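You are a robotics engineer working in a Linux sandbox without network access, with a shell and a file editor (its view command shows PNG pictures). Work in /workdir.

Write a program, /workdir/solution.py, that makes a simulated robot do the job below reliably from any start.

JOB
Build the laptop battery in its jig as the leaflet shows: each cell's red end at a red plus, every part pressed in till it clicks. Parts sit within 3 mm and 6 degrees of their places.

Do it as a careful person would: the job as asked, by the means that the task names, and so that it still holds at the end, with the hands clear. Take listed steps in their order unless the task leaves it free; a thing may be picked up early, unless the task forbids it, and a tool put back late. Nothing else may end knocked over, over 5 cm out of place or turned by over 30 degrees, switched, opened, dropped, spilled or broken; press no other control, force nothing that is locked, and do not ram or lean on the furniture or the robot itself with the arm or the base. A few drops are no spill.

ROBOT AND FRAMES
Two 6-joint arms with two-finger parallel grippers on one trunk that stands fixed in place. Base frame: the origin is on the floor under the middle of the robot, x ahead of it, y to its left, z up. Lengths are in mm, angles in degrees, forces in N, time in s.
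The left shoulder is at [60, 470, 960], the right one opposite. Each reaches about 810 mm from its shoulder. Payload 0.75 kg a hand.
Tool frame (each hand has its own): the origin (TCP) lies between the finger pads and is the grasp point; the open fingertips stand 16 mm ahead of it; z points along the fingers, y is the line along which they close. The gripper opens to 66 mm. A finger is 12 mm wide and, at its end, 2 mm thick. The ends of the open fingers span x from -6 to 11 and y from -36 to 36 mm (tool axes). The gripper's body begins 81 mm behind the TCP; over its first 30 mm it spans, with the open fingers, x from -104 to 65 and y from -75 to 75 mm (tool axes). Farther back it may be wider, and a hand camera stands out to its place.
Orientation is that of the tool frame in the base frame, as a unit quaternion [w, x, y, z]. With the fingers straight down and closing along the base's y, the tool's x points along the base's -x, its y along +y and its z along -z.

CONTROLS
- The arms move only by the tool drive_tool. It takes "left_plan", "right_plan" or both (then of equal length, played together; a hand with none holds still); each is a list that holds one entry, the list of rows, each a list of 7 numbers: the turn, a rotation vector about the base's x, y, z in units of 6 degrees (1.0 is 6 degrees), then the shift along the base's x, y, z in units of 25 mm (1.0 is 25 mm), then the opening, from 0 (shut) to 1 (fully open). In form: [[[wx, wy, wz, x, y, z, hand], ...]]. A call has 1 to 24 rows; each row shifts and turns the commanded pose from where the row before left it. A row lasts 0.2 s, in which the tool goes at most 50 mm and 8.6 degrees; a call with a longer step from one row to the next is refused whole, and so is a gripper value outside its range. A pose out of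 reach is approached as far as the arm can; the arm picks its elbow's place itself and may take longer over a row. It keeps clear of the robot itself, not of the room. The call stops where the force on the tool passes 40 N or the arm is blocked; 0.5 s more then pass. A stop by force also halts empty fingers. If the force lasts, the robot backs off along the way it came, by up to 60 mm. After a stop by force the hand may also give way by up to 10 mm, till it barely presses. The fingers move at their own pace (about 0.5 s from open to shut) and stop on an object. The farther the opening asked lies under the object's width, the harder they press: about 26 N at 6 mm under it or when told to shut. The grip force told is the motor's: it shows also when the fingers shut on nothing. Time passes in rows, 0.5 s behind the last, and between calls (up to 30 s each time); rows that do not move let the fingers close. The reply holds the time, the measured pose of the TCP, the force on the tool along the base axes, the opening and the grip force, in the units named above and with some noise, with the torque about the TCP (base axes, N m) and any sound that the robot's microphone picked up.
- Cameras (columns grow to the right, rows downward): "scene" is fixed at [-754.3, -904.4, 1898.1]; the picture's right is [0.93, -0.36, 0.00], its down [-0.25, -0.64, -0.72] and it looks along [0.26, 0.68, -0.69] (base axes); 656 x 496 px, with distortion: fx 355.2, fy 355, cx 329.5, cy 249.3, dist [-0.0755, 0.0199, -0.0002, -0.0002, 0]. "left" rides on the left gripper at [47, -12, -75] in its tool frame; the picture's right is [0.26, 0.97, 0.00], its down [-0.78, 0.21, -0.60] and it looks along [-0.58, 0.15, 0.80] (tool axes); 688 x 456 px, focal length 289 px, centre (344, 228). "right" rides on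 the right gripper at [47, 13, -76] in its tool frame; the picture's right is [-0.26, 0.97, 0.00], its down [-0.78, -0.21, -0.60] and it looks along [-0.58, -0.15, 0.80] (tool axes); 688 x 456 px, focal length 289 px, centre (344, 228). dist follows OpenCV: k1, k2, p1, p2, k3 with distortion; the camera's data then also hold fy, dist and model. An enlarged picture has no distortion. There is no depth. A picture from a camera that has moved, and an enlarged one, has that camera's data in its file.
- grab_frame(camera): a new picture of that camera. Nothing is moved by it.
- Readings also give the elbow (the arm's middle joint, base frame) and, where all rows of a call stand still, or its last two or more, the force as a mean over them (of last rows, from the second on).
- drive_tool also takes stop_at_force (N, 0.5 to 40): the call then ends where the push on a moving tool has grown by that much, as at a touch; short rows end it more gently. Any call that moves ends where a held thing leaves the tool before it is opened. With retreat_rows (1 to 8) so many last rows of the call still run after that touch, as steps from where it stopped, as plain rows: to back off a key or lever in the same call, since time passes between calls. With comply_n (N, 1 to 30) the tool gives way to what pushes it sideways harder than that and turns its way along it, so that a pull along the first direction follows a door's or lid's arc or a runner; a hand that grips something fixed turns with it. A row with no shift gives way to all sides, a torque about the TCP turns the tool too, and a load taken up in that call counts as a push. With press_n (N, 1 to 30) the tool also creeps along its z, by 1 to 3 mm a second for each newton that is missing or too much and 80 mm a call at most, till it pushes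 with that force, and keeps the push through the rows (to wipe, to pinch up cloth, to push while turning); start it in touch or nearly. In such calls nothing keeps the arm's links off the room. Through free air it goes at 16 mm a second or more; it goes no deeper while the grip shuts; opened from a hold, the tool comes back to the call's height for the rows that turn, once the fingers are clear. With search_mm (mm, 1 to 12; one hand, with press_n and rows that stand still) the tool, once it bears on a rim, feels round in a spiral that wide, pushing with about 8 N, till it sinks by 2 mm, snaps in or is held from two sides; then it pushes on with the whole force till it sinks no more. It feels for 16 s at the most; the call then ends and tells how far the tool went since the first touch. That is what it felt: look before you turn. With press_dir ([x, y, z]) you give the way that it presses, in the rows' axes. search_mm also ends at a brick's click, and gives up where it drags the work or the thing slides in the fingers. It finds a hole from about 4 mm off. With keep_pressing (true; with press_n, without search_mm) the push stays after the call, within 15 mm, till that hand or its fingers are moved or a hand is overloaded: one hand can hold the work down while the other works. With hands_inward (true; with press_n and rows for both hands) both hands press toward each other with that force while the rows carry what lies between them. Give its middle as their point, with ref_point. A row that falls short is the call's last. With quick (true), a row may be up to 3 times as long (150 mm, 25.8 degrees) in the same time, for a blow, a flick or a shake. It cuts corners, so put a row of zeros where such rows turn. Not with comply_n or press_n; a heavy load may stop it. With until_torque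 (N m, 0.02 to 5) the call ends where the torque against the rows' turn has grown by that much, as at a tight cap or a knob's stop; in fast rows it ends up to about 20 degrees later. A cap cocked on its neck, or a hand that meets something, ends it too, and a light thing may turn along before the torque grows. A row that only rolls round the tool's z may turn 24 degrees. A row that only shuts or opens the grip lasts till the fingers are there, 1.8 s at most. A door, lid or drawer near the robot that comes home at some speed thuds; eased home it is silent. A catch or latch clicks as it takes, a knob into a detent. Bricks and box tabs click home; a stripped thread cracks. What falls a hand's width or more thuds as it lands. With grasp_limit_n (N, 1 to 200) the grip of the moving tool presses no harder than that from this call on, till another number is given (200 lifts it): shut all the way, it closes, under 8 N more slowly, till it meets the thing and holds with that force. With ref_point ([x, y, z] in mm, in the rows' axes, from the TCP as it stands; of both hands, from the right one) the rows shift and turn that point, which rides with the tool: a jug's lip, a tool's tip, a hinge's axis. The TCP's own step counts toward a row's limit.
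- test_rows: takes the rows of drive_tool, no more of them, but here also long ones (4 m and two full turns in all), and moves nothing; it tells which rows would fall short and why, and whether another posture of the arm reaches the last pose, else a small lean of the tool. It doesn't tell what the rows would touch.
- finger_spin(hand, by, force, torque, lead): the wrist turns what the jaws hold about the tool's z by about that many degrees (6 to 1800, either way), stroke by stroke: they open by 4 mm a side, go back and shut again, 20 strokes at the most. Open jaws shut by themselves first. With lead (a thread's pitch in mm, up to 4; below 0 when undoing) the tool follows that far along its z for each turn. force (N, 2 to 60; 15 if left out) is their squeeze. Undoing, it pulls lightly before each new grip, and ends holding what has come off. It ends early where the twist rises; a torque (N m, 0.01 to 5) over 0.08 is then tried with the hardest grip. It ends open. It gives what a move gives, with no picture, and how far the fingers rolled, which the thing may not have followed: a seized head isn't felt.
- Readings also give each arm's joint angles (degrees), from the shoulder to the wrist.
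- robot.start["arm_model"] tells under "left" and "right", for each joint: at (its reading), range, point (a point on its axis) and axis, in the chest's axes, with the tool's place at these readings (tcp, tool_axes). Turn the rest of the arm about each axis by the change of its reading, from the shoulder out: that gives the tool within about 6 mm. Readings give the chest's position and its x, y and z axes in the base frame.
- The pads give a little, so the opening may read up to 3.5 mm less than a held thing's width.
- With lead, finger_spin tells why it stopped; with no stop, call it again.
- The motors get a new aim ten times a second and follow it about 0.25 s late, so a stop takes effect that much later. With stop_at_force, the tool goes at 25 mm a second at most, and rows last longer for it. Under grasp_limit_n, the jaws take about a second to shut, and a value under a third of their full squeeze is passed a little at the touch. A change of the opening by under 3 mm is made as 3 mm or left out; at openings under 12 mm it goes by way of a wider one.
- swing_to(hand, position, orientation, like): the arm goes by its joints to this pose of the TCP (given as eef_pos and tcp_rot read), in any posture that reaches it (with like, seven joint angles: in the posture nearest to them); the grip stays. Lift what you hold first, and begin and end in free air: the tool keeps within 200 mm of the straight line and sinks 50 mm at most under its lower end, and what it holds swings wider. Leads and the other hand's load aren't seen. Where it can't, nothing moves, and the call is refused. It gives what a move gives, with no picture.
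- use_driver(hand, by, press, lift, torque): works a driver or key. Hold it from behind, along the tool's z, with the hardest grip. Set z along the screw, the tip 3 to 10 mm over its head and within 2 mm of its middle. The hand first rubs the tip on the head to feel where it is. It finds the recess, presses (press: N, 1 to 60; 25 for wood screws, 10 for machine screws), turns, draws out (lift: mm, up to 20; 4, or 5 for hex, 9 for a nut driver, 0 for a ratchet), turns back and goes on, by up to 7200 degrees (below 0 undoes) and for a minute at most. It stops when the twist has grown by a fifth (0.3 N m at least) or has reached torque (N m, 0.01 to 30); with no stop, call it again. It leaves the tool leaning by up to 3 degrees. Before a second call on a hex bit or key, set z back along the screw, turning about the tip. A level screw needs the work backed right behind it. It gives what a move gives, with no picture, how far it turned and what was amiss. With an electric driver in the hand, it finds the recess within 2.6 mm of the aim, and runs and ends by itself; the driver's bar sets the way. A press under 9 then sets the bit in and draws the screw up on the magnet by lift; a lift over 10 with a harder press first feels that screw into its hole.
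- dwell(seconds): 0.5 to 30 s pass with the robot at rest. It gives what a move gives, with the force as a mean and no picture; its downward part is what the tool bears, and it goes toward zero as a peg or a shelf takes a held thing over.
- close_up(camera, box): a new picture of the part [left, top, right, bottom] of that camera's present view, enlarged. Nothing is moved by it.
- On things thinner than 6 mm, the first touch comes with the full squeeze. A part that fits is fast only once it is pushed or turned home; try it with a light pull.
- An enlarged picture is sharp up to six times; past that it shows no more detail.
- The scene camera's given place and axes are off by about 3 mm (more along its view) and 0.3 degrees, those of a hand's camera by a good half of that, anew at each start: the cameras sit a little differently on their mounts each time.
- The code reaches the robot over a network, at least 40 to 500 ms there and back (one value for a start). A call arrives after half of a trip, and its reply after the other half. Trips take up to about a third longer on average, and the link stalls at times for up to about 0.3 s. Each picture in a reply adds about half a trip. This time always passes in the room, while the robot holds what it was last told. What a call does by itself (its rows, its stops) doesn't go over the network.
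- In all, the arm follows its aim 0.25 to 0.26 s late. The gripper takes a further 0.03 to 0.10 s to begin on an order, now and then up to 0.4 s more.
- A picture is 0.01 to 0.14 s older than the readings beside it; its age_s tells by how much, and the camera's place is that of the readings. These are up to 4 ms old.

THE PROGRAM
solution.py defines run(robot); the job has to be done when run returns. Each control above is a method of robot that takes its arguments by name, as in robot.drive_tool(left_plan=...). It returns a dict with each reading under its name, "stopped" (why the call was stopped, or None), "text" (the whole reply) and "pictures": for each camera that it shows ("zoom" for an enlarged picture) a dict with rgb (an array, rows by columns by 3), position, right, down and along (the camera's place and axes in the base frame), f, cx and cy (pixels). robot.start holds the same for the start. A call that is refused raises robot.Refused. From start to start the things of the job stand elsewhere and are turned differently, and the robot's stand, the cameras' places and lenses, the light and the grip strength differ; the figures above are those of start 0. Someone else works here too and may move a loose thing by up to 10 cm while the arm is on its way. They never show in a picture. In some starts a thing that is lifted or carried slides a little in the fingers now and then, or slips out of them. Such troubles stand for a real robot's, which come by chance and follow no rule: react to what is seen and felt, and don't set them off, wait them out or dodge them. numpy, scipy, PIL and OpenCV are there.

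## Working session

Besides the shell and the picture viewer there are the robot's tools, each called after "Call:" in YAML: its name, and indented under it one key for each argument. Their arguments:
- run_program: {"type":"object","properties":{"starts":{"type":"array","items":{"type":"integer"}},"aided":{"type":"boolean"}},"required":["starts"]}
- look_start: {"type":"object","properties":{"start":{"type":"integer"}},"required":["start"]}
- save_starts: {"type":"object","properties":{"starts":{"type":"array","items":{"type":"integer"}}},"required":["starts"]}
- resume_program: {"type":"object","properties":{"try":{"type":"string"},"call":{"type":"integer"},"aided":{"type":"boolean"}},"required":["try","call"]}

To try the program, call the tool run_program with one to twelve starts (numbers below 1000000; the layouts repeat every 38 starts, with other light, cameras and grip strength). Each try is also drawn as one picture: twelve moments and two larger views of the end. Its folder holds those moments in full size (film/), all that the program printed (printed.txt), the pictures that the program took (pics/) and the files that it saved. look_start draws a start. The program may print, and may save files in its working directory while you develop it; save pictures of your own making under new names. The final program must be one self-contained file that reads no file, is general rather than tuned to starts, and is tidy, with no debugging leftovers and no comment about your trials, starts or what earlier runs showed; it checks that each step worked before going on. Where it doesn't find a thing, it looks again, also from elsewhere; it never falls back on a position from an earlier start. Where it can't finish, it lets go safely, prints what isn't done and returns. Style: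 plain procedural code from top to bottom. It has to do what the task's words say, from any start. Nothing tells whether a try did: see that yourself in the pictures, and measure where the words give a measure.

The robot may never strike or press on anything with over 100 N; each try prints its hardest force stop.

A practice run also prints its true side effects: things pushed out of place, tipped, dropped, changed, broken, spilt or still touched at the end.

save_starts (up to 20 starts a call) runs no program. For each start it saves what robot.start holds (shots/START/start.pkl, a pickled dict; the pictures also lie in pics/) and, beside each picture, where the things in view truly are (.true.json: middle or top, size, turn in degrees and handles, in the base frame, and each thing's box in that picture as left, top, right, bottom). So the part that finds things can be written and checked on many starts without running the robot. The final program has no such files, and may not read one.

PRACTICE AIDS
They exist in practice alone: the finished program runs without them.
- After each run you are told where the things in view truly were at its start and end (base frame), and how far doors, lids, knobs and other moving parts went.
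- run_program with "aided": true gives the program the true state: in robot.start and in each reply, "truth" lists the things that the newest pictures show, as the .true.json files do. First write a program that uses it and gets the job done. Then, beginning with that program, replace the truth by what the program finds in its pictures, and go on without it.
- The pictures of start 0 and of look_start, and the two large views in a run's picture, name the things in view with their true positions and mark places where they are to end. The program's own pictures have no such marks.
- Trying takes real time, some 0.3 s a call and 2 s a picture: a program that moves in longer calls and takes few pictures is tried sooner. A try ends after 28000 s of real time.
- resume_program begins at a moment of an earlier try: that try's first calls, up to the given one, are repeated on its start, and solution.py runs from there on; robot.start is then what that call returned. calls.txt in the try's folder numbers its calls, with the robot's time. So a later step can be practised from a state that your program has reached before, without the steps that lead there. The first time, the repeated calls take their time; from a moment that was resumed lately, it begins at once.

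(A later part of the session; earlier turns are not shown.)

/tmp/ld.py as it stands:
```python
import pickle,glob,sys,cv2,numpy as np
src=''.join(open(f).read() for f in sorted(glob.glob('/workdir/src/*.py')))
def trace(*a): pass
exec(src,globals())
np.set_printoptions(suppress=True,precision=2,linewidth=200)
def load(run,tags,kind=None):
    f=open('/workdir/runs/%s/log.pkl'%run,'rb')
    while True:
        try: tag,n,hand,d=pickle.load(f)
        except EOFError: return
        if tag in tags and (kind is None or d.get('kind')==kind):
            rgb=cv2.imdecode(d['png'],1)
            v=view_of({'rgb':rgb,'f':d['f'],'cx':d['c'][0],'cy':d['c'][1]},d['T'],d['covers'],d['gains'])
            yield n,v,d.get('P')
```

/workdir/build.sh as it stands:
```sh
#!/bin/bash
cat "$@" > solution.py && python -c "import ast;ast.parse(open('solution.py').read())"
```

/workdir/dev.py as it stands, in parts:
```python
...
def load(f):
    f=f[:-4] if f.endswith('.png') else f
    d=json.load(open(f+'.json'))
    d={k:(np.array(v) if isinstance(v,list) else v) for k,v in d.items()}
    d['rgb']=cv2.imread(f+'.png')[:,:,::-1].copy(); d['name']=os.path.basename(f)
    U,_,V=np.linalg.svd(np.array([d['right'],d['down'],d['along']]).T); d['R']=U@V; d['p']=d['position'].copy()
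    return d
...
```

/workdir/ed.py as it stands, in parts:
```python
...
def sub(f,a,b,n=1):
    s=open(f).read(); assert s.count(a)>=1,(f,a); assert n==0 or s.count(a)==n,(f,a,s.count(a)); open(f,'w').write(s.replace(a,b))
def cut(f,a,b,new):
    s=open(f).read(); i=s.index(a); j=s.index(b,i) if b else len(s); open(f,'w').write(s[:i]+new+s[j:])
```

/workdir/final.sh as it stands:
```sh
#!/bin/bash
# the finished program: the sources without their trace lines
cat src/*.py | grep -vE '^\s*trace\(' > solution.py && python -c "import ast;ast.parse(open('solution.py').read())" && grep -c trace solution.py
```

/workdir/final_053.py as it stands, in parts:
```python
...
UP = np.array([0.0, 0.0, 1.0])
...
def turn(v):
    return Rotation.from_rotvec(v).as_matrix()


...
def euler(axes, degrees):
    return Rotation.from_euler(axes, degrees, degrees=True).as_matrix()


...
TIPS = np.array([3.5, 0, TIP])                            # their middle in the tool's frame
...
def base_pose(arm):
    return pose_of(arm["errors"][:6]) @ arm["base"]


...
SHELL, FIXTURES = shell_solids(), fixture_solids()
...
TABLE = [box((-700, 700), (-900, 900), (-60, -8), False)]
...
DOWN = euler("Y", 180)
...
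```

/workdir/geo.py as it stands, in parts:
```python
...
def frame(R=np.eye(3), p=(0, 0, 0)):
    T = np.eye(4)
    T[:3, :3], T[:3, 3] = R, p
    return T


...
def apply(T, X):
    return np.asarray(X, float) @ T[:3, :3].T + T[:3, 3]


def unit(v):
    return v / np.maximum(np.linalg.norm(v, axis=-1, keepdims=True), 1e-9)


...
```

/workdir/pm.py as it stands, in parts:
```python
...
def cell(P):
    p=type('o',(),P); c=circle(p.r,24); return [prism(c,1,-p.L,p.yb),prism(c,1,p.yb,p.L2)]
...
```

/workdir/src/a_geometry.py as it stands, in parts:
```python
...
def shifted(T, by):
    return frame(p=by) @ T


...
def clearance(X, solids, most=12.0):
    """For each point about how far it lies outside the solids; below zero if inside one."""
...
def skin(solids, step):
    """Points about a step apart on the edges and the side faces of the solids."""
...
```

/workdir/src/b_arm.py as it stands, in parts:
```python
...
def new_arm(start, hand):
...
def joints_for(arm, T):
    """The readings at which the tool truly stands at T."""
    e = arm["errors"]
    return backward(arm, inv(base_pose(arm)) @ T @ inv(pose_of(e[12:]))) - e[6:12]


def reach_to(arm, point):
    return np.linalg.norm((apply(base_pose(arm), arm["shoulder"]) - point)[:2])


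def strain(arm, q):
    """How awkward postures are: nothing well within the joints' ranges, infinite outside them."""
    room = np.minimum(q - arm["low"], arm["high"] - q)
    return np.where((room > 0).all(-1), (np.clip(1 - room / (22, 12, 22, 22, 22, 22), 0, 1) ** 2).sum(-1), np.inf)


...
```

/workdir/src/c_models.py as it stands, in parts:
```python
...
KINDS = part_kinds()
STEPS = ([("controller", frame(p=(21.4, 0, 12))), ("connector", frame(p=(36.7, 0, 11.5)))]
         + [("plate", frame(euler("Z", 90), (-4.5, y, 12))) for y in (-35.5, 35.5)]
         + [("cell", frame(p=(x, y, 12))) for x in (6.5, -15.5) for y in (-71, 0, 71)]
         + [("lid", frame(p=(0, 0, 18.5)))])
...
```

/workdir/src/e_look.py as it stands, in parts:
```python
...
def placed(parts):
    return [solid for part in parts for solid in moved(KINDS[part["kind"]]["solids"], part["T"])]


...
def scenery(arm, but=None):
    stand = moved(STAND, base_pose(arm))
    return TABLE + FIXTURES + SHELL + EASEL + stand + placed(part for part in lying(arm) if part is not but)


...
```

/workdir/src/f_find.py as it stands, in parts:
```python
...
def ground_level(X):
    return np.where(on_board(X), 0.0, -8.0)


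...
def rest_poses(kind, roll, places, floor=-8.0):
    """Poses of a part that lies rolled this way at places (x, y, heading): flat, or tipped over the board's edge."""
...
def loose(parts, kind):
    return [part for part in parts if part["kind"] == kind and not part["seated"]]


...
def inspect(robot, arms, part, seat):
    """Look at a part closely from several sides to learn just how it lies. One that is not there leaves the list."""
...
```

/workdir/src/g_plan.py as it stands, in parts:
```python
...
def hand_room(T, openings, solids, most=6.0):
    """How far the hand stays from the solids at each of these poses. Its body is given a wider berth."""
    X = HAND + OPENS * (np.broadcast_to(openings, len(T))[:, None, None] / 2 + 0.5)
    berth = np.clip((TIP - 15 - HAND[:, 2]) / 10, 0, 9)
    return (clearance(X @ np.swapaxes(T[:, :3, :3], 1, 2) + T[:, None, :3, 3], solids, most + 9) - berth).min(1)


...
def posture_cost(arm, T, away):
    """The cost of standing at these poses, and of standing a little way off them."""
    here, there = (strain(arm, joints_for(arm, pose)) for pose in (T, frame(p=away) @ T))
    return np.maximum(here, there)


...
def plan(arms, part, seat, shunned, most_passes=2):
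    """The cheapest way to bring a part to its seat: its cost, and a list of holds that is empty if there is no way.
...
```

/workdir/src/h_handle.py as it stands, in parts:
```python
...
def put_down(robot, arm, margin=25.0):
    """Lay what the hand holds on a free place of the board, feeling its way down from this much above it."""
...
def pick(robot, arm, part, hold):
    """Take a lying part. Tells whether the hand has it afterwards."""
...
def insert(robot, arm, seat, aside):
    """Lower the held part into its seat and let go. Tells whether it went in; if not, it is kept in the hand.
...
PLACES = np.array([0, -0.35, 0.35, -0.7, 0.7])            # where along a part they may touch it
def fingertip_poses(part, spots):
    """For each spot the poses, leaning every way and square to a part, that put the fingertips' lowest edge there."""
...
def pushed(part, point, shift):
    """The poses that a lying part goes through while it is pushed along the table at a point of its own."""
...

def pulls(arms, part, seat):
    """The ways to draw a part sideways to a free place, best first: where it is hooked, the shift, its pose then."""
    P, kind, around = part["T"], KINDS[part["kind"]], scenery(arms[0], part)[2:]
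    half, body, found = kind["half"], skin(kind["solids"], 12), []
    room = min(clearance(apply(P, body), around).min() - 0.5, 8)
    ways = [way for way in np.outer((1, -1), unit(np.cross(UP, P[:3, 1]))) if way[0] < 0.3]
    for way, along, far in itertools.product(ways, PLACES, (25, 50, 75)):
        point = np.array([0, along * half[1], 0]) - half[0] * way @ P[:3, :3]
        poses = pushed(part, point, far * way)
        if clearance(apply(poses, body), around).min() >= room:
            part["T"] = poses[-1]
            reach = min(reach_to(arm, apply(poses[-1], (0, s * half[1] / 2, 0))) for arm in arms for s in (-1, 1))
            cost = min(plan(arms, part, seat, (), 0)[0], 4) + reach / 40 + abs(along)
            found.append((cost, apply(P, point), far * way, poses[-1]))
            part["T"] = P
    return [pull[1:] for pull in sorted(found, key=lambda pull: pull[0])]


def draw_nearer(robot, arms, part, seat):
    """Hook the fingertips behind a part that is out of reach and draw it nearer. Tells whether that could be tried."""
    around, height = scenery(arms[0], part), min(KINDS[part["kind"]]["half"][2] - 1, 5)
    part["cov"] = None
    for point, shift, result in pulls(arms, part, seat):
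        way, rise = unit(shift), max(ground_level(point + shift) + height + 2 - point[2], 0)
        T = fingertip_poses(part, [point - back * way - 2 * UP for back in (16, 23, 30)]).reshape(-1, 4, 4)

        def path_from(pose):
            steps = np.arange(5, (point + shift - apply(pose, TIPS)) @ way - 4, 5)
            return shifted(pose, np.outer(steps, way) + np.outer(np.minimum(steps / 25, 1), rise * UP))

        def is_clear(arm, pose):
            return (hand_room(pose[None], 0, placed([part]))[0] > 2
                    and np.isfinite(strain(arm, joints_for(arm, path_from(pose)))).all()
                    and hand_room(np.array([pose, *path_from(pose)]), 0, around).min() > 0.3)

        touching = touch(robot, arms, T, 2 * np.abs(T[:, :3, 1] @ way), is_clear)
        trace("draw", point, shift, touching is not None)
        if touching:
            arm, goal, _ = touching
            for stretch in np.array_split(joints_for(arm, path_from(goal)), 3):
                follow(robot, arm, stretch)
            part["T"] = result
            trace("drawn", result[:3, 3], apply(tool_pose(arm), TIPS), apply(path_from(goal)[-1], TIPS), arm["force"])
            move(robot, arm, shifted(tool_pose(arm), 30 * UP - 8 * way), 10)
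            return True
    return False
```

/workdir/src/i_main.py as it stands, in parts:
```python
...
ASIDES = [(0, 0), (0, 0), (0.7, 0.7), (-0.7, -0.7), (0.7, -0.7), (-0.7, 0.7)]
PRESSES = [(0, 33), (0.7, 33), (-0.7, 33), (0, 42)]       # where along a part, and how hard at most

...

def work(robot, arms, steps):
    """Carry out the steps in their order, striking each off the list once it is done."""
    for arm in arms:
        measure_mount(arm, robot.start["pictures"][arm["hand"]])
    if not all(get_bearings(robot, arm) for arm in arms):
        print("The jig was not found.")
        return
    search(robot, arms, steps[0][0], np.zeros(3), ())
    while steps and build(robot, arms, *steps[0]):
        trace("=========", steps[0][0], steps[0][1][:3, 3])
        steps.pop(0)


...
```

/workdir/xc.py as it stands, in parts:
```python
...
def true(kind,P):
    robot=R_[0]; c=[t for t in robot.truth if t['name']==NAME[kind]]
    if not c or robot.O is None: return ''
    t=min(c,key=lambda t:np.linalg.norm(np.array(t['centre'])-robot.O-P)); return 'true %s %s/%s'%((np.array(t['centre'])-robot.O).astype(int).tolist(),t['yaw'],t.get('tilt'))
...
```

Call:
resume_program:
  try: "053_start1016"
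  call: 252
  aided: true

```text
start 1016: the program ran to its end; ended at 578 s after 2 calls; force stops 0; side effects: none; picture: runs/058_start1016/film.png
truly, at the start (base frame, mm): controller board middle [344.0, -20.0, 750.0], turned 111.0 degrees; battery connector middle [346.0, -262.0, 749.0], turned -151.0 degrees; contact plate middle [378.0, -103.0, 757.0], turned -90.0 degrees; contact plate middle [378.0, -153.0, 757.0], turned -90.0 degrees; battery cell middle [314.0, 326.0, 757.0], turned 100.0 degrees; battery cell middle [418.0, 342.0, 757.0], turned 90.0 degrees; battery cell middle [468.0, 342.0, 757.0], turned -90.0 degrees; battery cell middle [343.0, 136.0, 757.0], turned 18.0 degrees; battery cell middle [390.0, 245.0, 757.0], turned 81.0 degrees; battery cell middle [508.0, 224.0, 757.0], turned 38.0 degrees; battery lid middle [548.0, -25.0, 755.0], turned 102.0 degrees; battery shell middle [427.0, 72.0, 758.0], turned -90.0 degrees; battery parts board middle [463.0, 72.0, 748.0], turned -90.0 degrees
truly, at the end (base frame, mm): controller board middle [440.0, 72.0, 760.0], turned 90.0 degrees; battery connector middle [455.0, 72.0, 760.0], turned 90.0 degrees; contact plate middle [413.0, 36.0, 760.0], turned -90.0 degrees; contact plate middle [378.0, -153.0, 757.0], turned -90.0 degrees; battery cell middle [314.0, 326.0, 757.0], turned 100.0 degrees; battery cell middle [418.0, 342.0, 757.0], turned 90.0 degrees; battery cell middle [468.0, 342.0, 757.0], turned -90.0 degrees; battery cell middle [343.0, 136.0, 757.0], turned 18.0 degrees; battery cell middle [390.0, 245.0, 757.0], turned 81.0 degrees; battery cell middle [508.0, 224.0, 757.0], turned 38.0 degrees; battery lid middle [548.0, -25.0, 755.0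], turned 102.0 degrees; battery shell middle [426.0, 72.0, 758.0], turned -90.0 degrees; battery parts board middle [463.0, 72.0, 748.0], turned -90.0 degrees; battery leaflet middle [806.0, -50.0, 873.0], turned -89.0 degrees
[([314.0, 326.0, 757.0], 100.0), ([463.0, 72.0, 748.0], -90.0)]
[([314.0, 326.0, 757.0], 100.0), ([463.0, 72.0, 748.0], -90.0)]
[([314.0, 326.0, 757.0], 100.0), ([463.0, 72.0, 748.0], -90.0)]
```

```bash
cd /workdir && sed -n 196,292p runs/053_start1016/calls.txt | awk '{printf "%s:%s:%s ", $1,$2,substr($4,1,5)}'
```

```text
196:448.5:grab_ 197:454.4:drive 198:459.8:drive 199:460.9:drive 200:462.5:drive 201:467.9:drive 202:472.6:drive 203:472.7:grab_ 204:478.5:drive 205:478.6:grab_ 206:484.2:drive 207:489.6:drive 208:491.8:drive 209:491.9:grab_ 210:493.9:drive 211:494.8:swing 212:495.6:swing 213:496.8:dwell 214:497.7:swing 215:499.3:drive 216:501.4:drive 217:501.5:grab_ 218:510.1:drive 219:511.6:drive 220:511.7:grab_ 221:513.8:drive 222:514.7:swing 223:515.5:swing 224:516.6:dwell 225:517.6:swing 226:518.5:swing 227:519.6:dwell 228:520.5:swing 229:521.4:swing 230:522.5:dwell 231:523.3:swing 232:524.2:swing 233:525.3:dwell 234:525.4:grab_ 235:526.7:swing 236:527.6:swing 237:528.4:swing 238:529.3:swing 239:530.9:drive 240:532.9:drive 241:538.3:drive 242:543.8:drive 243:546.6:drive 244:552.0:drive 245:556.7:drive 246:556.8:grab_ 247:562.7:drive 248:567.1:drive 249:569.0:drive 250:574.4:drive 251:577.6:drive 252:577.7:grab_ 253:582.2:drive 254:582.4:grab_ 255:587.0:drive 256:592.4:drive 257:593.3:drive 258:593.4:grab_ 259:595.2:drive 260:596.0:swing 261:596.9:swing 262:598.0:dwell 263:598.9:swing 264:600.5:drive 265:602.5:drive 266:602.6:grab_ 267:610.4:drive 268:615.8:drive 269:618.5:drive 270:618.6:grab_ 271:620.6:drive 272:626.0:drive 273:631.5:drive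 274:632.5:drive 275:632.6:grab_ 276:634.6:drive 277:634.7:grab_ 278:636.5:drive 279:637.4:swing 280:638.2:swing 281:639.4:dwell 282:640.9:drive 283:642.3:drive 284:643.9:drive 285:646.3:drive 286:651.8:drive 287:655.4:drive 288:655.5:grab_ 289:663.1:drive 290:668.5:drive 291:670.8:drive 292:670.9:grab_ 
```

Call:
resume_program:
  try: "053_start1016"
  call: 271
  aided: true

```text
start 1016: the program ran to its end; ended at 621 s after 2 calls; force stops 0; side effects: pack cell0 on the floor; pack plate1 is still touched; picture: runs/059_start1016/film.png
truly, at the start (base frame, mm): controller board middle [344.0, -20.0, 750.0], turned 111.0 degrees; battery connector middle [346.0, -262.0, 749.0], turned -151.0 degrees; contact plate middle [378.0, -103.0, 757.0], turned -90.0 degrees; contact plate middle [378.0, -153.0, 757.0], turned -90.0 degrees; battery cell middle [314.0, 326.0, 757.0], turned 100.0 degrees; battery cell middle [418.0, 342.0, 757.0], turned 90.0 degrees; battery cell middle [468.0, 342.0, 757.0], turned -90.0 degrees; battery cell middle [343.0, 136.0, 757.0], turned 18.0 degrees; battery cell middle [390.0, 245.0, 757.0], turned 81.0 degrees; battery cell middle [508.0, 224.0, 757.0], turned 38.0 degrees; battery lid middle [548.0, -25.0, 755.0], turned 102.0 degrees; battery shell middle [427.0, 72.0, 758.0], turned -90.0 degrees; battery parts board middle [463.0, 72.0, 748.0], turned -90.0 degrees
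truly, at the end (base frame, mm): controller board middle [440.0, 72.0, 760.0], turned 90.0 degrees; contact plate middle [314.0, -81.0, 812.0], turned 9.0 degrees; battery cell middle [418.0, 342.0, 757.0], turned 90.0 degrees; battery cell middle [468.0, 342.0, 757.0], turned -90.0 degrees; battery cell middle [343.0, 136.0, 757.0], turned 19.0 degrees; battery cell middle [390.0, 245.0, 757.0], turned 81.0 degrees; battery cell middle [508.0, 224.0, 757.0], turned 38.0 degrees; battery lid middle [548.0, -25.0, 755.0], turned 102.0 degrees; battery shell middle [426.0, 72.0, 758.0], turned -90.0 degrees; battery parts board middle [463.0, 72.0, 748.0], turned -90.0 degrees
[([197.0, 393.0, 9.0], -34.0), ([463.0, 72.0, 748.0], -90.0)]
[([463.0, 72.0, 748.0], -90.0)]
[([463.0, 72.0, 748.0], -90.0)]
```

Call:
resume_program:
  try: "053_start1016"
  call: 263
  aided: true

```text
start 1016: the program ran to its end; ended at 599 s after 2 calls; force stops 0; side effects: none; picture: runs/060_start1016/film.png
truly, at the start (base frame, mm): controller board middle [344.0, -20.0, 750.0], turned 111.0 degrees; battery connector middle [346.0, -262.0, 749.0], turned -151.0 degrees; contact plate middle [378.0, -103.0, 757.0], turned -90.0 degrees; contact plate middle [378.0, -153.0, 757.0], turned -90.0 degrees; battery cell middle [314.0, 326.0, 757.0], turned 100.0 degrees; battery cell middle [418.0, 342.0, 757.0], turned 90.0 degrees; battery cell middle [468.0, 342.0, 757.0], turned -90.0 degrees; battery cell middle [343.0, 136.0, 757.0], turned 18.0 degrees; battery cell middle [390.0, 245.0, 757.0], turned 81.0 degrees; battery cell middle [508.0, 224.0, 757.0], turned 38.0 degrees; battery lid middle [548.0, -25.0, 755.0], turned 102.0 degrees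; battery shell middle [427.0, 72.0, 758.0], turned -90.0 degrees; battery parts board middle [463.0, 72.0, 748.0], turned -90.0 degrees
truly, at the end (base frame, mm): controller board middle [440.0, 72.0, 760.0], turned 90.0 degrees; contact plate middle [378.0, -153.0, 757.0], turned -90.0 degrees; battery cell middle [314.0, 326.0, 757.0], turned 100.0 degrees; battery cell middle [418.0, 342.0, 757.0], turned 90.0 degrees; battery cell middle [468.0, 342.0, 757.0], turned -90.0 degrees; battery cell middle [343.0, 136.0, 757.0], turned 18.0 degrees; battery cell middle [390.0, 245.0, 757.0], turned 81.0 degrees; battery cell middle [508.0, 224.0, 757.0], turned 38.0 degrees; battery lid middle [548.0, -25.0, 755.0], turned 102.0 degrees; battery shell middle [426.0, 72.0, 758.0], turned -90.0 degrees; battery parts board middle [463.0, 72.0, 748.0], turned -90.0 degrees; battery leaflet middle [806.0, -50.0, 873.0], turned -89.0 degrees
[([314.0, 326.0, 757.0], 100.0), ([463.0, 72.0, 748.0], -90.0)]
[([314.0, 326.0, 757.0], 100.0), ([463.0, 72.0, 748.0], -90.0)]
[([314.0, 326.0, 757.0], 100.0), ([463.0, 72.0, 748.0], -90.0)]
```

```bash
cd /workdir && cat > solution.py <<'EOF'
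def run(robot):
    last=None
    for i in range(40):
        t=robot.dwell(seconds=0.5 if i<30 else 30)['time_s']
        r=robot.grab_frame(camera='scene')
        now=[(t['centre'],t['yaw'],t.get('tilt')) for t in r.get('truth',[]) if t['name'] in('battery cell',) and t['centre'][1]>60 and (t['centre'][0]<350)]
        if now!=last: print(t,now)
        last=now
EOF
```

```text
(no output)
```

Call:
resume_program:
  try: "053_start1016"
  call: 263
  aided: true

```text
start 1016: the program ran to its end; ended at 946 s after 80 calls; force stops 0; side effects: none; picture: runs/061_start1016/film.png
truly, at the start (base frame, mm): controller board middle [344.0, -20.0, 750.0], turned 111.0 degrees; battery connector middle [346.0, -262.0, 749.0], turned -151.0 degrees; contact plate middle [378.0, -103.0, 757.0], turned -90.0 degrees; contact plate middle [378.0, -153.0, 757.0], turned -90.0 degrees; battery cell middle [314.0, 326.0, 757.0], turned 100.0 degrees; battery cell middle [418.0, 342.0, 757.0], turned 90.0 degrees; battery cell middle [468.0, 342.0, 757.0], turned -90.0 degrees; battery cell middle [343.0, 136.0, 757.0], turned 18.0 degrees; battery cell middle [390.0, 245.0, 757.0], turned 81.0 degrees; battery cell middle [508.0, 224.0, 757.0], turned 38.0 degrees; battery lid middle [548.0, -25.0, 755.0], turned 102.0 degrees; battery shell middle [427.0, 72.0, 758.0], turned -90.0 degrees; battery parts board middle [463.0, 72.0, 748.0], turned -90.0 degrees
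truly, at the end (base frame, mm): controller board middle [440.0, 72.0, 760.0], turned 90.0 degrees; contact plate middle [378.0, -153.0, 757.0], turned -90.0 degrees; battery cell middle [314.0, 326.0, 757.0], turned 100.0 degrees; battery cell middle [418.0, 342.0, 757.0], turned 90.0 degrees; battery cell middle [468.0, 342.0, 757.0], turned -90.0 degrees; battery cell middle [343.0, 136.0, 757.0], turned 18.0 degrees; battery cell middle [390.0, 245.0, 757.0], turned 81.0 degrees; battery cell middle [508.0, 224.0, 757.0], turned 38.0 degrees; battery lid middle [548.0, -25.0, 755.0], turned 102.0 degrees; battery shell middle [426.0, 72.0, 758.0], turned -90.0 degrees; battery parts board middle [463.0, 72.0, 748.0], turned -90.0 degrees; battery leaflet middle [806.0, -50.0, 873.0], turned -89.0 degrees
600.0 [([314.0, 326.0, 757.0], 100.0, 0), ([343.0, 136.0, 757.0], 18.0, 0)]
```

Call:
resume_program:
  try: "053_start1016"
  call: 265
  aided: true

```text
start 1016: the program ran to its end; ended at 949 s after 80 calls; force stops 0; side effects: pack cell0 on the floor; pack plate1 is still touched; picture: runs/062_start1016/film.png
truly, at the start (base frame, mm): controller board middle [344.0, -20.0, 750.0], turned 111.0 degrees; battery connector middle [346.0, -262.0, 749.0], turned -151.0 degrees; contact plate middle [378.0, -103.0, 757.0], turned -90.0 degrees; contact plate middle [378.0, -153.0, 757.0], turned -90.0 degrees; battery cell middle [314.0, 326.0, 757.0], turned 100.0 degrees; battery cell middle [418.0, 342.0, 757.0], turned 90.0 degrees; battery cell middle [468.0, 342.0, 757.0], turned -90.0 degrees; battery cell middle [343.0, 136.0, 757.0], turned 18.0 degrees; battery cell middle [390.0, 245.0, 757.0], turned 81.0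 degrees; battery cell middle [508.0, 224.0, 757.0], turned 38.0 degrees; battery lid middle [548.0, -25.0, 755.0], turned 102.0 degrees; battery shell middle [427.0, 72.0, 758.0], turned -90.0 degrees; battery parts board middle [463.0, 72.0, 748.0], turned -90.0 degrees
truly, at the end (base frame, mm): controller board middle [440.0, 72.0, 760.0], turned 90.0 degrees; battery connector middle [455.0, 72.0, 760.0], turned 90.0 degrees; contact plate middle [413.0, 36.0, 760.0], turned -90.0 degrees; contact plate middle [379.0, -155.0, 788.0], turned -90.0 degrees; battery cell middle [418.0, 342.0, 757.0], turned 90.0 degrees; battery cell middle [468.0, 342.0, 757.0], turned -90.0 degrees; battery cell middle [343.0, 136.0, 757.0], turned 19.0 degrees; battery cell middle [390.0, 245.0, 757.0], turned 81.0 degrees; battery cell middle [508.0, 224.0, 757.0], turned 38.0 degrees; battery lid middle [548.0, -25.0, 755.0], turned 102.0 degrees; battery shell middle [426.0, 72.0, 758.0], turned -90.0 degrees; battery parts board middle [463.0, 72.0, 748.0], turned -90.0 degrees; battery leaflet middle [806.0, -50.0, 873.0], turned -89.0 degrees
603.6 [([343.0, 136.0, 757.0], 19.0, 0)]
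```

Call:
save_starts:
  starts: [20,21,22,23,24,25,26,27,28,29,30,31,32,33,34,35,36,37]

```text
shots/20: start.pkl, pics/000_scene.true.json, pics/000_right.true.json, pics/000_left.true.json
shots/21: start.pkl, pics/000_scene.true.json, pics/000_right.true.json, pics/000_left.true.json
shots/22: start.pkl, pics/000_scene.true.json, pics/000_right.true.json, pics/000_left.true.json
shots/23: start.pkl, pics/000_scene.true.json, pics/000_right.true.json, pics/000_left.true.json
shots/24: start.pkl, pics/000_scene.true.json, pics/000_right.true.json, pics/000_left.true.json
shots/25: start.pkl, pics/000_scene.true.json, pics/000_right.true.json, pics/000_left.true.json
shots/26: start.pkl, pics/000_scene.true.json, pics/000_right.true.json, pics/000_left.true.json
shots/27: start.pkl, pics/000_scene.true.json, pics/000_right.true.json, pics/000_left.true.json
shots/28: start.pkl, pics/000_scene.true.json, pics/000_right.true.json, pics/000_left.true.json
shots/29: start.pkl, pics/000_scene.true.json, pics/000_right.true.json, pics/000_left.true.json
shots/30: start.pkl, pics/000_scene.true.json, pics/000_right.true.json, pics/000_left.true.json
shots/31: start.pkl, pics/000_scene.true.json, pics/000_right.true.json, pics/000_left.true.json
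shots/32: start.pkl, pics/000_scene.true.json, pics/000_right.true.json, pics/000_left.true.json
shots/33: start.pkl, pics/000_scene.true.json, pics/000_right.true.json, pics/000_left.true.json
shots/34: start.pkl, pics/000_scene.true.json, pics/000_right.true.json, pics/000_left.true.json
shots/35: start.pkl, pics/000_scene.true.json, pics/000_right.true.json, pics/000_left.true.json
shots/36: start.pkl, pics/000_scene.true.json, pics/000_right.true.json, pics/000_left.true.json
shots/37: start.pkl, pics/000_scene.true.json, pics/000_right.true.json, pics/000_left.true.json
```

```bash
cd /workdir && ./final.sh; ls shots/26 shots/26/pics; python - <<'EOF'
import json
d=json.load(open('/workdir/shots/26/pics/000_scene.true.json'))
print(type(d), (d if isinstance(d,list) else d.get('things',d))[:2])
EOF
```

```text
1
shots/26:
pics
start.pkl

shots/26/pics:
000_left.json
000_left.png
000_left.true.json
000_right.json
000_right.png
000_right.true.json
000_scene.json
000_scene.png
000_scene.true.json
<class 'dict'> [{'name': 'controller board', 'centre': [513.0, -258.0, 750.0], 'size': [120.0, 5.0, 18.0], 'yaw': -147.0, 'tilt': 90, 'foot_top_z': [748.0, 753.0], 'box': [184, 213, 197, 220]}, {'name': 'battery connector', 'centre': [324.0, -331.0, 745.0], 'size': [31.0, 11.0, 17.0], 'yaw': -27.0, 'tilt': 90, 'foot_top_z': [740.0, 751.0]}]
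```

```bash
cd /workdir && cat > /tmp/lay.py <<'EOF'
import json,glob,numpy as np
def layout(k):
    th={}
    for f in glob.glob('/workdir/shots/%d/pics/*.true.json'%k):
        d=json.load(open(f))
        for t in d['things']: th[(t['name'],tuple(t['centre']))]=t
    th=list(th.values())
    sh=[t for t in th if t['name']=='battery shell']
    O=np.array(sh[0]['centre'])-(9,0,10)
    return O,th
if __name__=='__main__':
  for k in range(38):
    O,th=layout(k)
    s=''
    cells=[t for t in th if t['name']=='battery cell']
    for t in cells:
        x,y,z=np.array(t['centre'])-O
        e=min(150-abs(x-45),320-abs(y))
        if e<22: s+=' cell(%d,%d,%d) yaw %d e=%d;'%(x,y,z,t['yaw'],e)
    l=[t for t in th if t['name']=='battery lid']
    print(k,O[:2].astype(int).tolist(),len(cells),'lid',[(np.array(t['centre']-O).astype(int).tolist(),int(t['yaw'])) for t in l],s)
EOF
python /tmp/lay.py
```

```text
0 [468, 72] 6 lid [([128, -185, 7], -95)]  cell(2,421,1) yaw 149 e=-101; cell(53,366,1) yaw 3 e=-46; cell(-102,192,9) yaw 84 e=3;
1 [418, 122] 6 lid [([185, -34, 7], 106)]  cell(-94,353,1) yaw -11 e=-33; cell(17,358,1) yaw 103 e=-38; cell(-95,167,9) yaw 146 e=10;
2 [368, -78] 6 lid [([203, -84, 6], -72)]  cell(-39,362,1) yaw 118 e=-42; cell(68,363,1) yaw -61 e=-43;
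3 [418, -128] 6 lid [([166, -49, 7], -65)]  cell(-99,335,6) yaw 113 e=-15; cell(15,368,1) yaw -113 e=-48;
4 [418, -128] 6 lid [([166, -31, 7], 92)]  cell(-92,296,9) yaw -157 e=13; cell(-99,118,9) yaw -31 e=6;
5 [418, -128] 6 lid [([182, -25, 7], -135)]  cell(-97,283,9) yaw 175 e=8; cell(79,306,9) yaw -15 e=14;
6 [418, -128] 6 lid [([207, 46, 5], -93)]  cell(61,362,1) yaw -166 e=-42; cell(-133,189,1) yaw 89 e=-28;
7 [368, 22] 6 lid [([124, 14, 7], -100)]  cell(-83,305,9) yaw -90 e=15; cell(-99,144,9) yaw -58 e=6;
8 [418, 22] 6 lid [([163, -107, 7], 89)]  cell(-52,363,1) yaw -124 e=-43; cell(6,314,10) yaw 71 e=6; cell(-97,174,9) yaw 56 e=8;
9 [418, -28] 6 lid [([183, -144, 7], 56)]  cell(-98,265,9) yaw -80 e=7; cell(74,338,6) yaw 61 e=-18;
10 [418, -128] 6 lid [([202, -56, 6], 126)]  cell(-91,182,9) yaw -40 e=14;
11 [418, 22] 6 lid [([119, 85, 7], 98)]  cell(-54,367,1) yaw 152 e=-47; cell(77,354,1) yaw 9 e=-34;
12 [418, -28] 6 lid [([169, -187, 7], 39)]  cell(-118,408,1) yaw -170 e=-88; cell(58,336,6) yaw 140 e=-16;
13 [418, -28] 6 lid [([173, 172, 7], 133)]  cell(-44,328,8) yaw 76 e=-8; cell(34,358,1) yaw -35 e=-38;
14 [368, 22] 6 lid [([129, -165, 7], -91)]  cell(-34,367,1) yaw 149 e=-47;
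15 [418, -28] 6 lid [([111, -103, 7], 91)]  cell(-83,317,9) yaw 71 e=3; cell(-42,360,1) yaw 57 e=-40; cell(69,339,6) yaw 50 e=-19;
16 [368, 72] 6 lid [([199, 121, 6], 110)]  cell(-101,369,1) yaw 101 e=-49; cell(12,363,1) yaw -85 e=-43;
17 [418, 22] 6 lid [([158, 125, 7], 96)]  cell(-100,262,9) yaw 10 e=5; cell(59,322,9) yaw 110 e=-2; cell(-90,144,9) yaw -122 e=15;
18 [468, 22] 6 lid [([172, 161, 7], 66)]  cell(54,365,1) yaw 106 e=-45; cell(-97,166,9) yaw 50 e=8;
19 [418, -28] 6 lid [([172, 133, 7], -122)]  cell(-78,349,5) yaw 110 e=-29; cell(32,363,1) yaw 100 e=-43; cell(-97,221,9) yaw -91 e=8;
20 [368, -78] 6 lid [([172, -85, 7], 134)] 
21 [368, -28] 6 lid [([138, -121, 7], -91)]  cell(-86,358,1) yaw 23 e=-38; cell(-92,237,9) yaw -105 e=13;
22 [418, -28] 6 lid [([162, -69, 7], -49)]  cell(-39,367,1) yaw -2 e=-47; cell(-90,201,9) yaw 154 e=15;
23 [368, -28] 6 lid [([173, -10, 7], -149)]  cell(-99,213,9) yaw -86 e=6; cell(-92,118,9) yaw -124 e=13;
24 [418, -128] 6 lid [([180, 77, 7], -106)]  cell(48,363,1) yaw 32 e=-43; cell(-157,131,1) yaw -29 e=-52;
25 [418, -28] 6 lid [([127, -99, 7], -74)]  cell(-57,347,5) yaw 100 e=-27; cell(87,409,1) yaw -2 e=-89; cell(-101,192,9) yaw -79 e=4;
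26 [418, 22] 6 lid [([204, -82, 6], -60)]  cell(-92,117,9) yaw 35 e=13;
27 [418, 72] 6 lid [([130, 0, 7], -90)]  cell(-154,151,1) yaw 33 e=-49;
28 [418, 72] 6 lid [([130, -97, 7], 102)]  cell(-104,254,9) yaw 100 e=1;
29 [418, -128] 6 lid [([207, -41, 5], 85)]  cell(-48,329,7) yaw -95 e=-9; cell(13,363,1) yaw 53 e=-43;
30 [368, -78] 6 lid [([165, -19, 7], -70)]  cell(129,391,1) yaw -26 e=-71;
31 [468, -28] 6 lid [([176, -147, 7], -124)]  cell(-68,369,1) yaw -173 e=-49; cell(71,359,1) yaw -162 e=-39;
32 [318, 22] 6 lid [([153, 24, 7], -110)]  cell(-21,364,1) yaw 31 e=-44; cell(63,362,1) yaw 118 e=-42;
33 [418, -128] 6 lid [([142, 84, 7], 93)]  cell(-99,220,9) yaw 53 e=6; cell(74,305,9) yaw -58 e=15;
34 [318, 22] 6 lid [([174, -98, 7], -65)]  cell(-30,360,1) yaw 70 e=-40; cell(56,353,1) yaw -176 e=-33;
35 [418, -128] 6 lid [([130, 0, 7], -90)]  cell(-76,364,1) yaw -29 e=-44; cell(62,367,1) yaw -85 e=-47; cell(-93,187,9) yaw 127 e=12;
36 [468, -78] 6 lid [([149, -106, 7], -98)]  cell(-77,319,9) yaw -30 e=1; cell(66,332,7) yaw 113 e=-12; cell(-102,245,9) yaw 66 e=3;
37 [368, -28] 6 lid [([107, -49, 7], 96)]  cell(-79,305,9) yaw -91 e=15;
```

```bash
cd /workdir && cat > /tmp/dr.py <<'EOF'
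exec(open('/tmp/ld.py').read())
sys.path.insert(0,'/tmp')
from lay import layout
def setup(k,seed=None):
    O,th=layout(k)
    start=pickle.load(open('/workdir/shots/%d/start.pkl'%k,'rb'))
    arms=[new_arm(start,h) for h in('right','left')]; parts=[]
    rng=np.random.default_rng(seed)
    for a,o in zip(arms,arms[::-1]):
        a['other'],a['parts']=o,parts; a['base']=frame(p=-O)
        if seed is not None: a['errors'][6:12]=rng.normal(size=6)*JOINT_ERROR*0.8
    l=[t for t in th if t['name']=='battery lid'][0]
    p=np.array(l['centre'])-O
    T=rest_poses('lid',0,np.array([[p[0],p[1],l['yaw']+90]]))[0]
    for kind,seat in STEPS[:-1]: parts.append({'kind':kind,'T':seat,'seated':True})
    part={'kind':'lid','T':T,'cov':None,'proof':3,'pushed':False,'seated':False}; parts.append(part)
    return arms,part
if __name__=='__main__':
    arms,part=setup(26); seat=STEPS[-1][1]
    print(plan(arms,part,seat,())[0])
    around, height = scenery(arms[0], part), 5
    for point, shift, result in pulls(arms, part, seat)[:4]:
        way, rise = unit(shift), max(ground_level(point + shift) + height + 2 - point[2], 0)
        T = fingertip_poses(part, [point - back * way - 2 * UP for back in (16, 23, 30)]).reshape(-1, 4, 4)
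        def path_from(pose):
            steps = np.arange(5, (point + shift - apply(pose, TIPS)) @ way - 4, 5)
            return shifted(pose, np.outer(steps, way) + np.outer(np.minimum(steps / 25, 1), rise * UP))
        for arm in arms:
            c=posture_cost(arm,T,20*UP); i=np.flatnonzero(np.isfinite(c))
            a=[hand_room(T[j][None], 0, placed([part]))[0]>2 for j in i]
            b=[np.isfinite(strain(arm, joints_for(arm, path_from(T[j])))).all() for j in i]
            d=[hand_room(np.array([T[j], *path_from(T[j])]), 0, around).min()>0.3 for j in i]
            print(point,shift,arm['hand'],len(i),sum(a),sum(b),sum(d),sum(np.array(a)&np.array(b)&np.array(d)) if len(i) else 0)
EOF
python /tmp/dr.py; grep -n "draw" runs/04[0-9]_start26/trace.txt runs/03*_start26/trace.txt 2>/dev/null | head; grep -c . runs/054_start1014/trace.txt; grep -n "TRAVEL" runs/054_start1014/trace.txt | tail
```

```text
inf
[ 248.69 -103.5     4.46] [-65.   -37.42   0.  ] right 0 0 0 0 0
[ 248.69 -103.5     4.46] [-65.   -37.42   0.  ] left 0 0 0 0 0
[228.27 -68.03   5.85] [-65.   -37.42   0.  ] right 0 0 0 0 0
[228.27 -68.03   5.85] [-65.   -37.42   0.  ] left 0 0 0 0 0
[207.85 -32.56   7.25] [-65.   -37.42   0.  ] right 0 0 0 0 0
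[207.85 -32.56   7.25] [-65.   -37.42   0.  ] left 0 0 0 0 0
[228.27 -68.03   5.85] [-43.33 -24.95   0.  ] right 0 0 0 0 0
[228.27 -68.03   5.85] [-43.33 -24.95   0.  ] left 0 0 0 0 0
640
```

```bash
cd /workdir && cat > /tmp/dr2.py <<'EOF'
exec(open('/tmp/dr.py').read().split("if __name__")[0])
arms,part=setup(26); arm=arms[0]
print(arm['lengths'],arm['low'],arm['high'],arm['bend'])
sh=apply(base_pose(arm),arm['shoulder'])
for lean in range(30,90,5):
    best=None
    for r in range(550,860,2):
        d=np.array([0.8,0.6,0]); spot=np.r_[(sh+r*d)[:2],3]
        R=turn(np.radians(lean)*np.cross(d,UP))@euler('Z',36.87)@DOWN
        T=frame(R,spot-R@TIPS)
        if np.isfinite(posture_cost(arm,T[None],20*UP))[0]: best=(r,joints_for(arm,T),hand_room(T[None],0,TABLE+FIXTURES[:1]),hand_room((T@frame(euler('Z',180)))[None],0,TABLE+FIXTURES[:1]),hand_room((T@frame(euler('Z',90)))[None],0,TABLE+FIXTURES[:1]))
    print(lean,best)
EOF
python /tmp/dr2.py; diff <(sed -n '/^def fingertip_poses/,/^def press/p;/^def pulls/,/^# ----/p' final_041.py) <(sed -n '/^def fingertip_poses/,/^def press/p;/^def pulls/,/^# ----/p' final_053.py); tail -3 runs/041_start26/calls.txt
```

```text
[305.86 300.04 199.75] [-167.  -96.   26. -135.   14. -167.] [167.   67.5 170.  135.  118.  167. ] 11.221448439919916
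30 (692, array([36.87, 66.78, 39.48, -0.  , 43.73, -0.  ]), array([0.45]), array([4.]), array([3.97]))
35 (706, array([36.87, 67.15, 40.7 , -0.  , 37.15, -0.  ]), array([3.75]), array([6.]), array([6.]))
40 (718, array([36.87, 67.4 , 42.44, -0.  , 30.15, -0.  ]), array([6.]), array([6.]), array([6.]))
45 (726, array([36.87, 67.02, 45.8 , -0.  , 22.18, -0.  ]), array([6.]), array([-4.9]), array([6.]))
50 (734, array([36.87, 67.36, 47.94, -0.  , 14.69, -0.  ]), array([2.7]), array([-9.62]), array([2.32]))
55 None
60 None
65 None
70 None
75 None
80 None
85 None
714 1537.8 s drive_tool
715 1543.5 s drive_tool
716 1545.3 s drive_tool
```

```bash
cd /workdir && cat ed.py; nproc; cat > /tmp/dr3.py <<'EOF'
import os
os.environ['OPENBLAS_NUM_THREADS']='1'; os.environ['OMP_NUM_THREADS']='1'
exec(open('/tmp/dr.py').read().split("if __name__")[0])
def nop(*a,**k): return True
park=set_fingers=travel=look=settle=swing=follow=move=nop
def one(a):
    k,seed,jump=a
    arms,part=setup(k,seed); seat=STEPS[-1][1]; log=[]
    if jump:
        rng=np.random.default_rng(seed+100*k); P=part['T']; yaw=np.degrees(np.arctan2(P[1,0],P[0,0]))
        while True:
            d=rng.uniform(-100,100,2)
            T=rest_poses('lid',0,np.array([[*(P[:2,3]+d),yaw+rng.normal()*10]]))[0]
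            if 30<np.linalg.norm(d)<100 and clearance(apply(T,skin(KINDS['lid']['solids'],12)),scenery(arms[0],part)[2:]).min()>-3: break
        part['T']=T
    p0=part['T']
    for n in range(7):
        c,route=plan(arms,part,seat,())
        if route: return k,seed,n,round(float(c),1),len(route),log
        if not draw_nearer(None,arms,part,seat): break
        log.append(part['T'][:2,3].round().astype(int).tolist())
    return k,seed,'FAIL',p0[:2,3].round().tolist(),round(np.degrees(np.arctan2(p0[1,0],p0[0,0]))),log
if __name__=='__main__':
    from multiprocessing import Pool
    jump=int(sys.argv[1]); ks=eval(sys.argv[2]); seeds=eval(sys.argv[3])
    with Pool(os.cpu_count()) as p: res=p.map(one,[(k,s,jump) for k in ks for s in seeds],1)
    print(len(res),'fails',sum(r[2]=='FAIL' for r in res),'draws',sum(r[2] not in(0,'FAIL') for r in res))
    for r in res:
        if r[2]=='FAIL' or r[2]>(1 if jump else 0): print(*r)
EOF
time python /tmp/dr3.py 0 "range(38)" "range(4)"
```

```text
B,C,D,E,F,G,H,I=['/workdir/src/'+x for x in('b_arm.py','c_models.py','d_vision.py','e_look.py','f_find.py','g_plan.py','h_handle.py','i_main.py')]
def sub(f,a,b,n=1):
    s=open(f).read(); assert s.count(a)>=1,(f,a); assert n==0 or s.count(a)==n,(f,a,s.count(a)); open(f,'w').write(s.replace(a,b))
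def cut(f,a,b,new):
    s=open(f).read(); i=s.index(a); j=s.index(b,i) if b else len(s); open(f,'w').write(s[:i]+new+s[j:])
2
152 fails 3 draws 25
2 0 1 0.3 1 [[132, -107]]
2 1 1 0.3 1 [[132, -107]]
2 2 1 0.3 1 [[132, -107]]
2 3 1 0.3 1 [[132, -107]]
3 0 1 0.3 1 [[115, -63]]
3 1 1 0.3 1 [[115, -63]]
3 2 1 0.3 1 [[115, -63]]
3 3 1 0.3 1 [[115, -63]]
6 0 1 2.1 1 [[155, 57]]
6 1 1 2.0 1 [[155, 57]]
6 2 1 1.1 1 [[187, 52]]
6 3 1 2.2 1 [[155, 57]]
10 0 1 0.4 1 [[141, -100]]
10 1 1 0.3 1 [[141, -100]]
10 2 1 0.4 1 [[141, -100]]
10 3 1 0.4 1 [[141, -100]]
18 0 1 8.6 3 [[120, 174]]
18 1 1 8.6 3 [[120, 174]]
18 2 1 8.6 3 [[120, 174]]
18 3 1 8.7 3 [[120, 174]]
19 3 1 0.4 1 [[123, 154]]
26 1 FAIL [204.0, -82.0] 30 []
26 2 FAIL [204.0, -82.0] 30 []
26 3 FAIL [204.0, -82.0] 30 []
29 0 1 1.1 1 [[155, -28]]
29 1 1 1.1 1 [[155, -28]]
29 2 1 1.1 1 [[155, -28]]
29 3 1 1.2 1 [[155, -28]]
real	4m50.509s
user	9m24.844s
sys	0m10.274s
```

```bash
cd /workdir && PYTHONPATH=/workdir python - <<'EOF'
from ed import *
cut(H,"def pulls(","def draw_nearer(",'''def pulls(arms, part, seat):
    """The ways to slide a part to a free place, best first: where it is hooked, the shift, and its pose then."""
    P, kind, around = part["T"], KINDS[part["kind"]], scenery(arms[0], part)[2:]
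    half, body, found = kind["half"], skin(kind["solids"], 12), []
    room = min(clearance(apply(P, body), around).min() - 0.5, 8)
    across = unit(np.cross(P[:3, 1], UP))
    hooks = [(way, np.array([0, along * half[1], 0]) - half[0] * way @ P[:3, :3])
             for way in (across, -across) for along in PLACES]
    hooks += [(s * np.cross(UP, across), np.array([0, -s * half[1], 0])) for s in (1, -1)]
    for (way, point), far in itertools.product(hooks, (25, 50, 75)):
        poses = pushed(part, point, far * way)
        if way[0] < 0.3 and clearance(apply(poses, body), around).min() >= room:
            part["T"] = poses[-1]
            reach = min(reach_to(arm, apply(poses[-1], (0, s * half[1] / 2, 0))) for arm in arms for s in (-1, 1))
            cost = min(plan(arms, part, seat, (), 0)[0], 4) + reach / 40 + abs(point[1]) / half[1]
            found.append((cost, apply(P, point), far * way, poses[-1]))
            part["T"] = P
    return [pull[1:] for pull in sorted(found, key=lambda pull: pull[0])]


''')
EOF
time python /tmp/dr3.py 0 "[2,3,6,10,18,19,26,29]" "range(1,4)"; time python /tmp/dr3.py 0 "[26]" "range(4,12)"
```

```text
24 fails 0 draws 22
2 1 1 0.3 1 [[132, -107]]
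2 2 1 0.3 1 [[132, -107]]
2 3 1 0.3 1 [[132, -107]]
3 1 1 0.3 1 [[115, -63]]
3 2 1 0.3 1 [[115, -63]]
3 3 1 0.3 1 [[115, -63]]
6 1 1 2.0 1 [[155, 57]]
6 2 1 1.1 1 [[187, 52]]
6 3 1 2.2 1 [[155, 57]]
10 1 1 0.3 1 [[141, -100]]
10 2 1 0.4 1 [[141, -100]]
10 3 1 0.4 1 [[141, -100]]
18 1 1 8.6 3 [[120, 174]]
18 2 1 8.6 3 [[120, 174]]
18 3 1 8.7 3 [[120, 174]]
19 3 1 0.4 1 [[123, 154]]
26 1 1 1.1 1 [[167, -17]]
26 2 1 1.1 1 [[167, -17]]
26 3 1 1.1 1 [[167, -17]]
29 1 1 1.1 1 [[155, -28]]
29 2 1 1.1 1 [[155, -28]]
29 3 1 1.2 1 [[155, -28]]
8 fails 0 draws 6
26 4 1 1.1 1 [[167, -17]]
26 5 1 1.1 1 [[167, -17]]
26 8 1 1.1 1 [[167, -17]]
26 9 1 1.1 1 [[167, -17]]
26 10 1 1.1 1 [[167, -17]]
26 11 1 1.1 1 [[167, -17]]
real	3m54.402s
user	7m25.222s
sys	0m7.848s

real	1m2.496s
user	1m58.000s
sys	0m2.557s
```

```bash
cd /workdir && time timeout 570 python /tmp/dr3.py 1 "range(38)" "range(3)"
```

```text
114 fails 3 draws 19
6 1 2 2.3 1 [[212, 52], [161, 70]]
7 2 FAIL [48.0, -48.0] 2 []
18 0 2 8.6 3 [[132, 138], [106, 153]]
18 1 2 12.7 3 [[191, 50], [163, -19]]
24 2 FAIL [234.0, 100.0] -8 [[230, 75]]
33 0 2 10.0 3 [[166, 134], [143, 179]]
36 1 FAIL [239.0, -146.0] 11 []
real	5m6.394s
user	9m54.108s
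sys	0m9.865s
```

```bash
cd /workdir && PYTHONPATH=/workdir python - <<'EOF'
from ed import *
sub(I,'''def work(robot, arms, steps):''','''def secure_cells(robot, arms, seat):
    """Lay cells that teeter on the board's near edge farther in, as the least jolt would roll them off the table."""
    for part in loose(arms[0]["parts"], "cell"):
        if abs(part["T"][0, 3] + 105) < 6:
            inspect(robot, arms, part, seat)
        if part["cov"] is not None and abs(part["T"][0, 3] + 105) < BRINK:
            _, route = plan(arms, part, seat, ())
            if route and pick(robot, route[0]["arm"], part, route[0]):
                put_down(robot, route[0]["arm"])


def work(robot, arms, steps):''')
sub(I,'''np.zeros(3), ())
''','''np.zeros(3), ())
    secure_cells(robot, arms, dict(steps)["cell"])
''')
sub(I,'''PRESSES =''','''BRINK = 4.5
PRESSES =''')
EOF
./build.sh src/*.py xc.py
```

```text
(no output)
```

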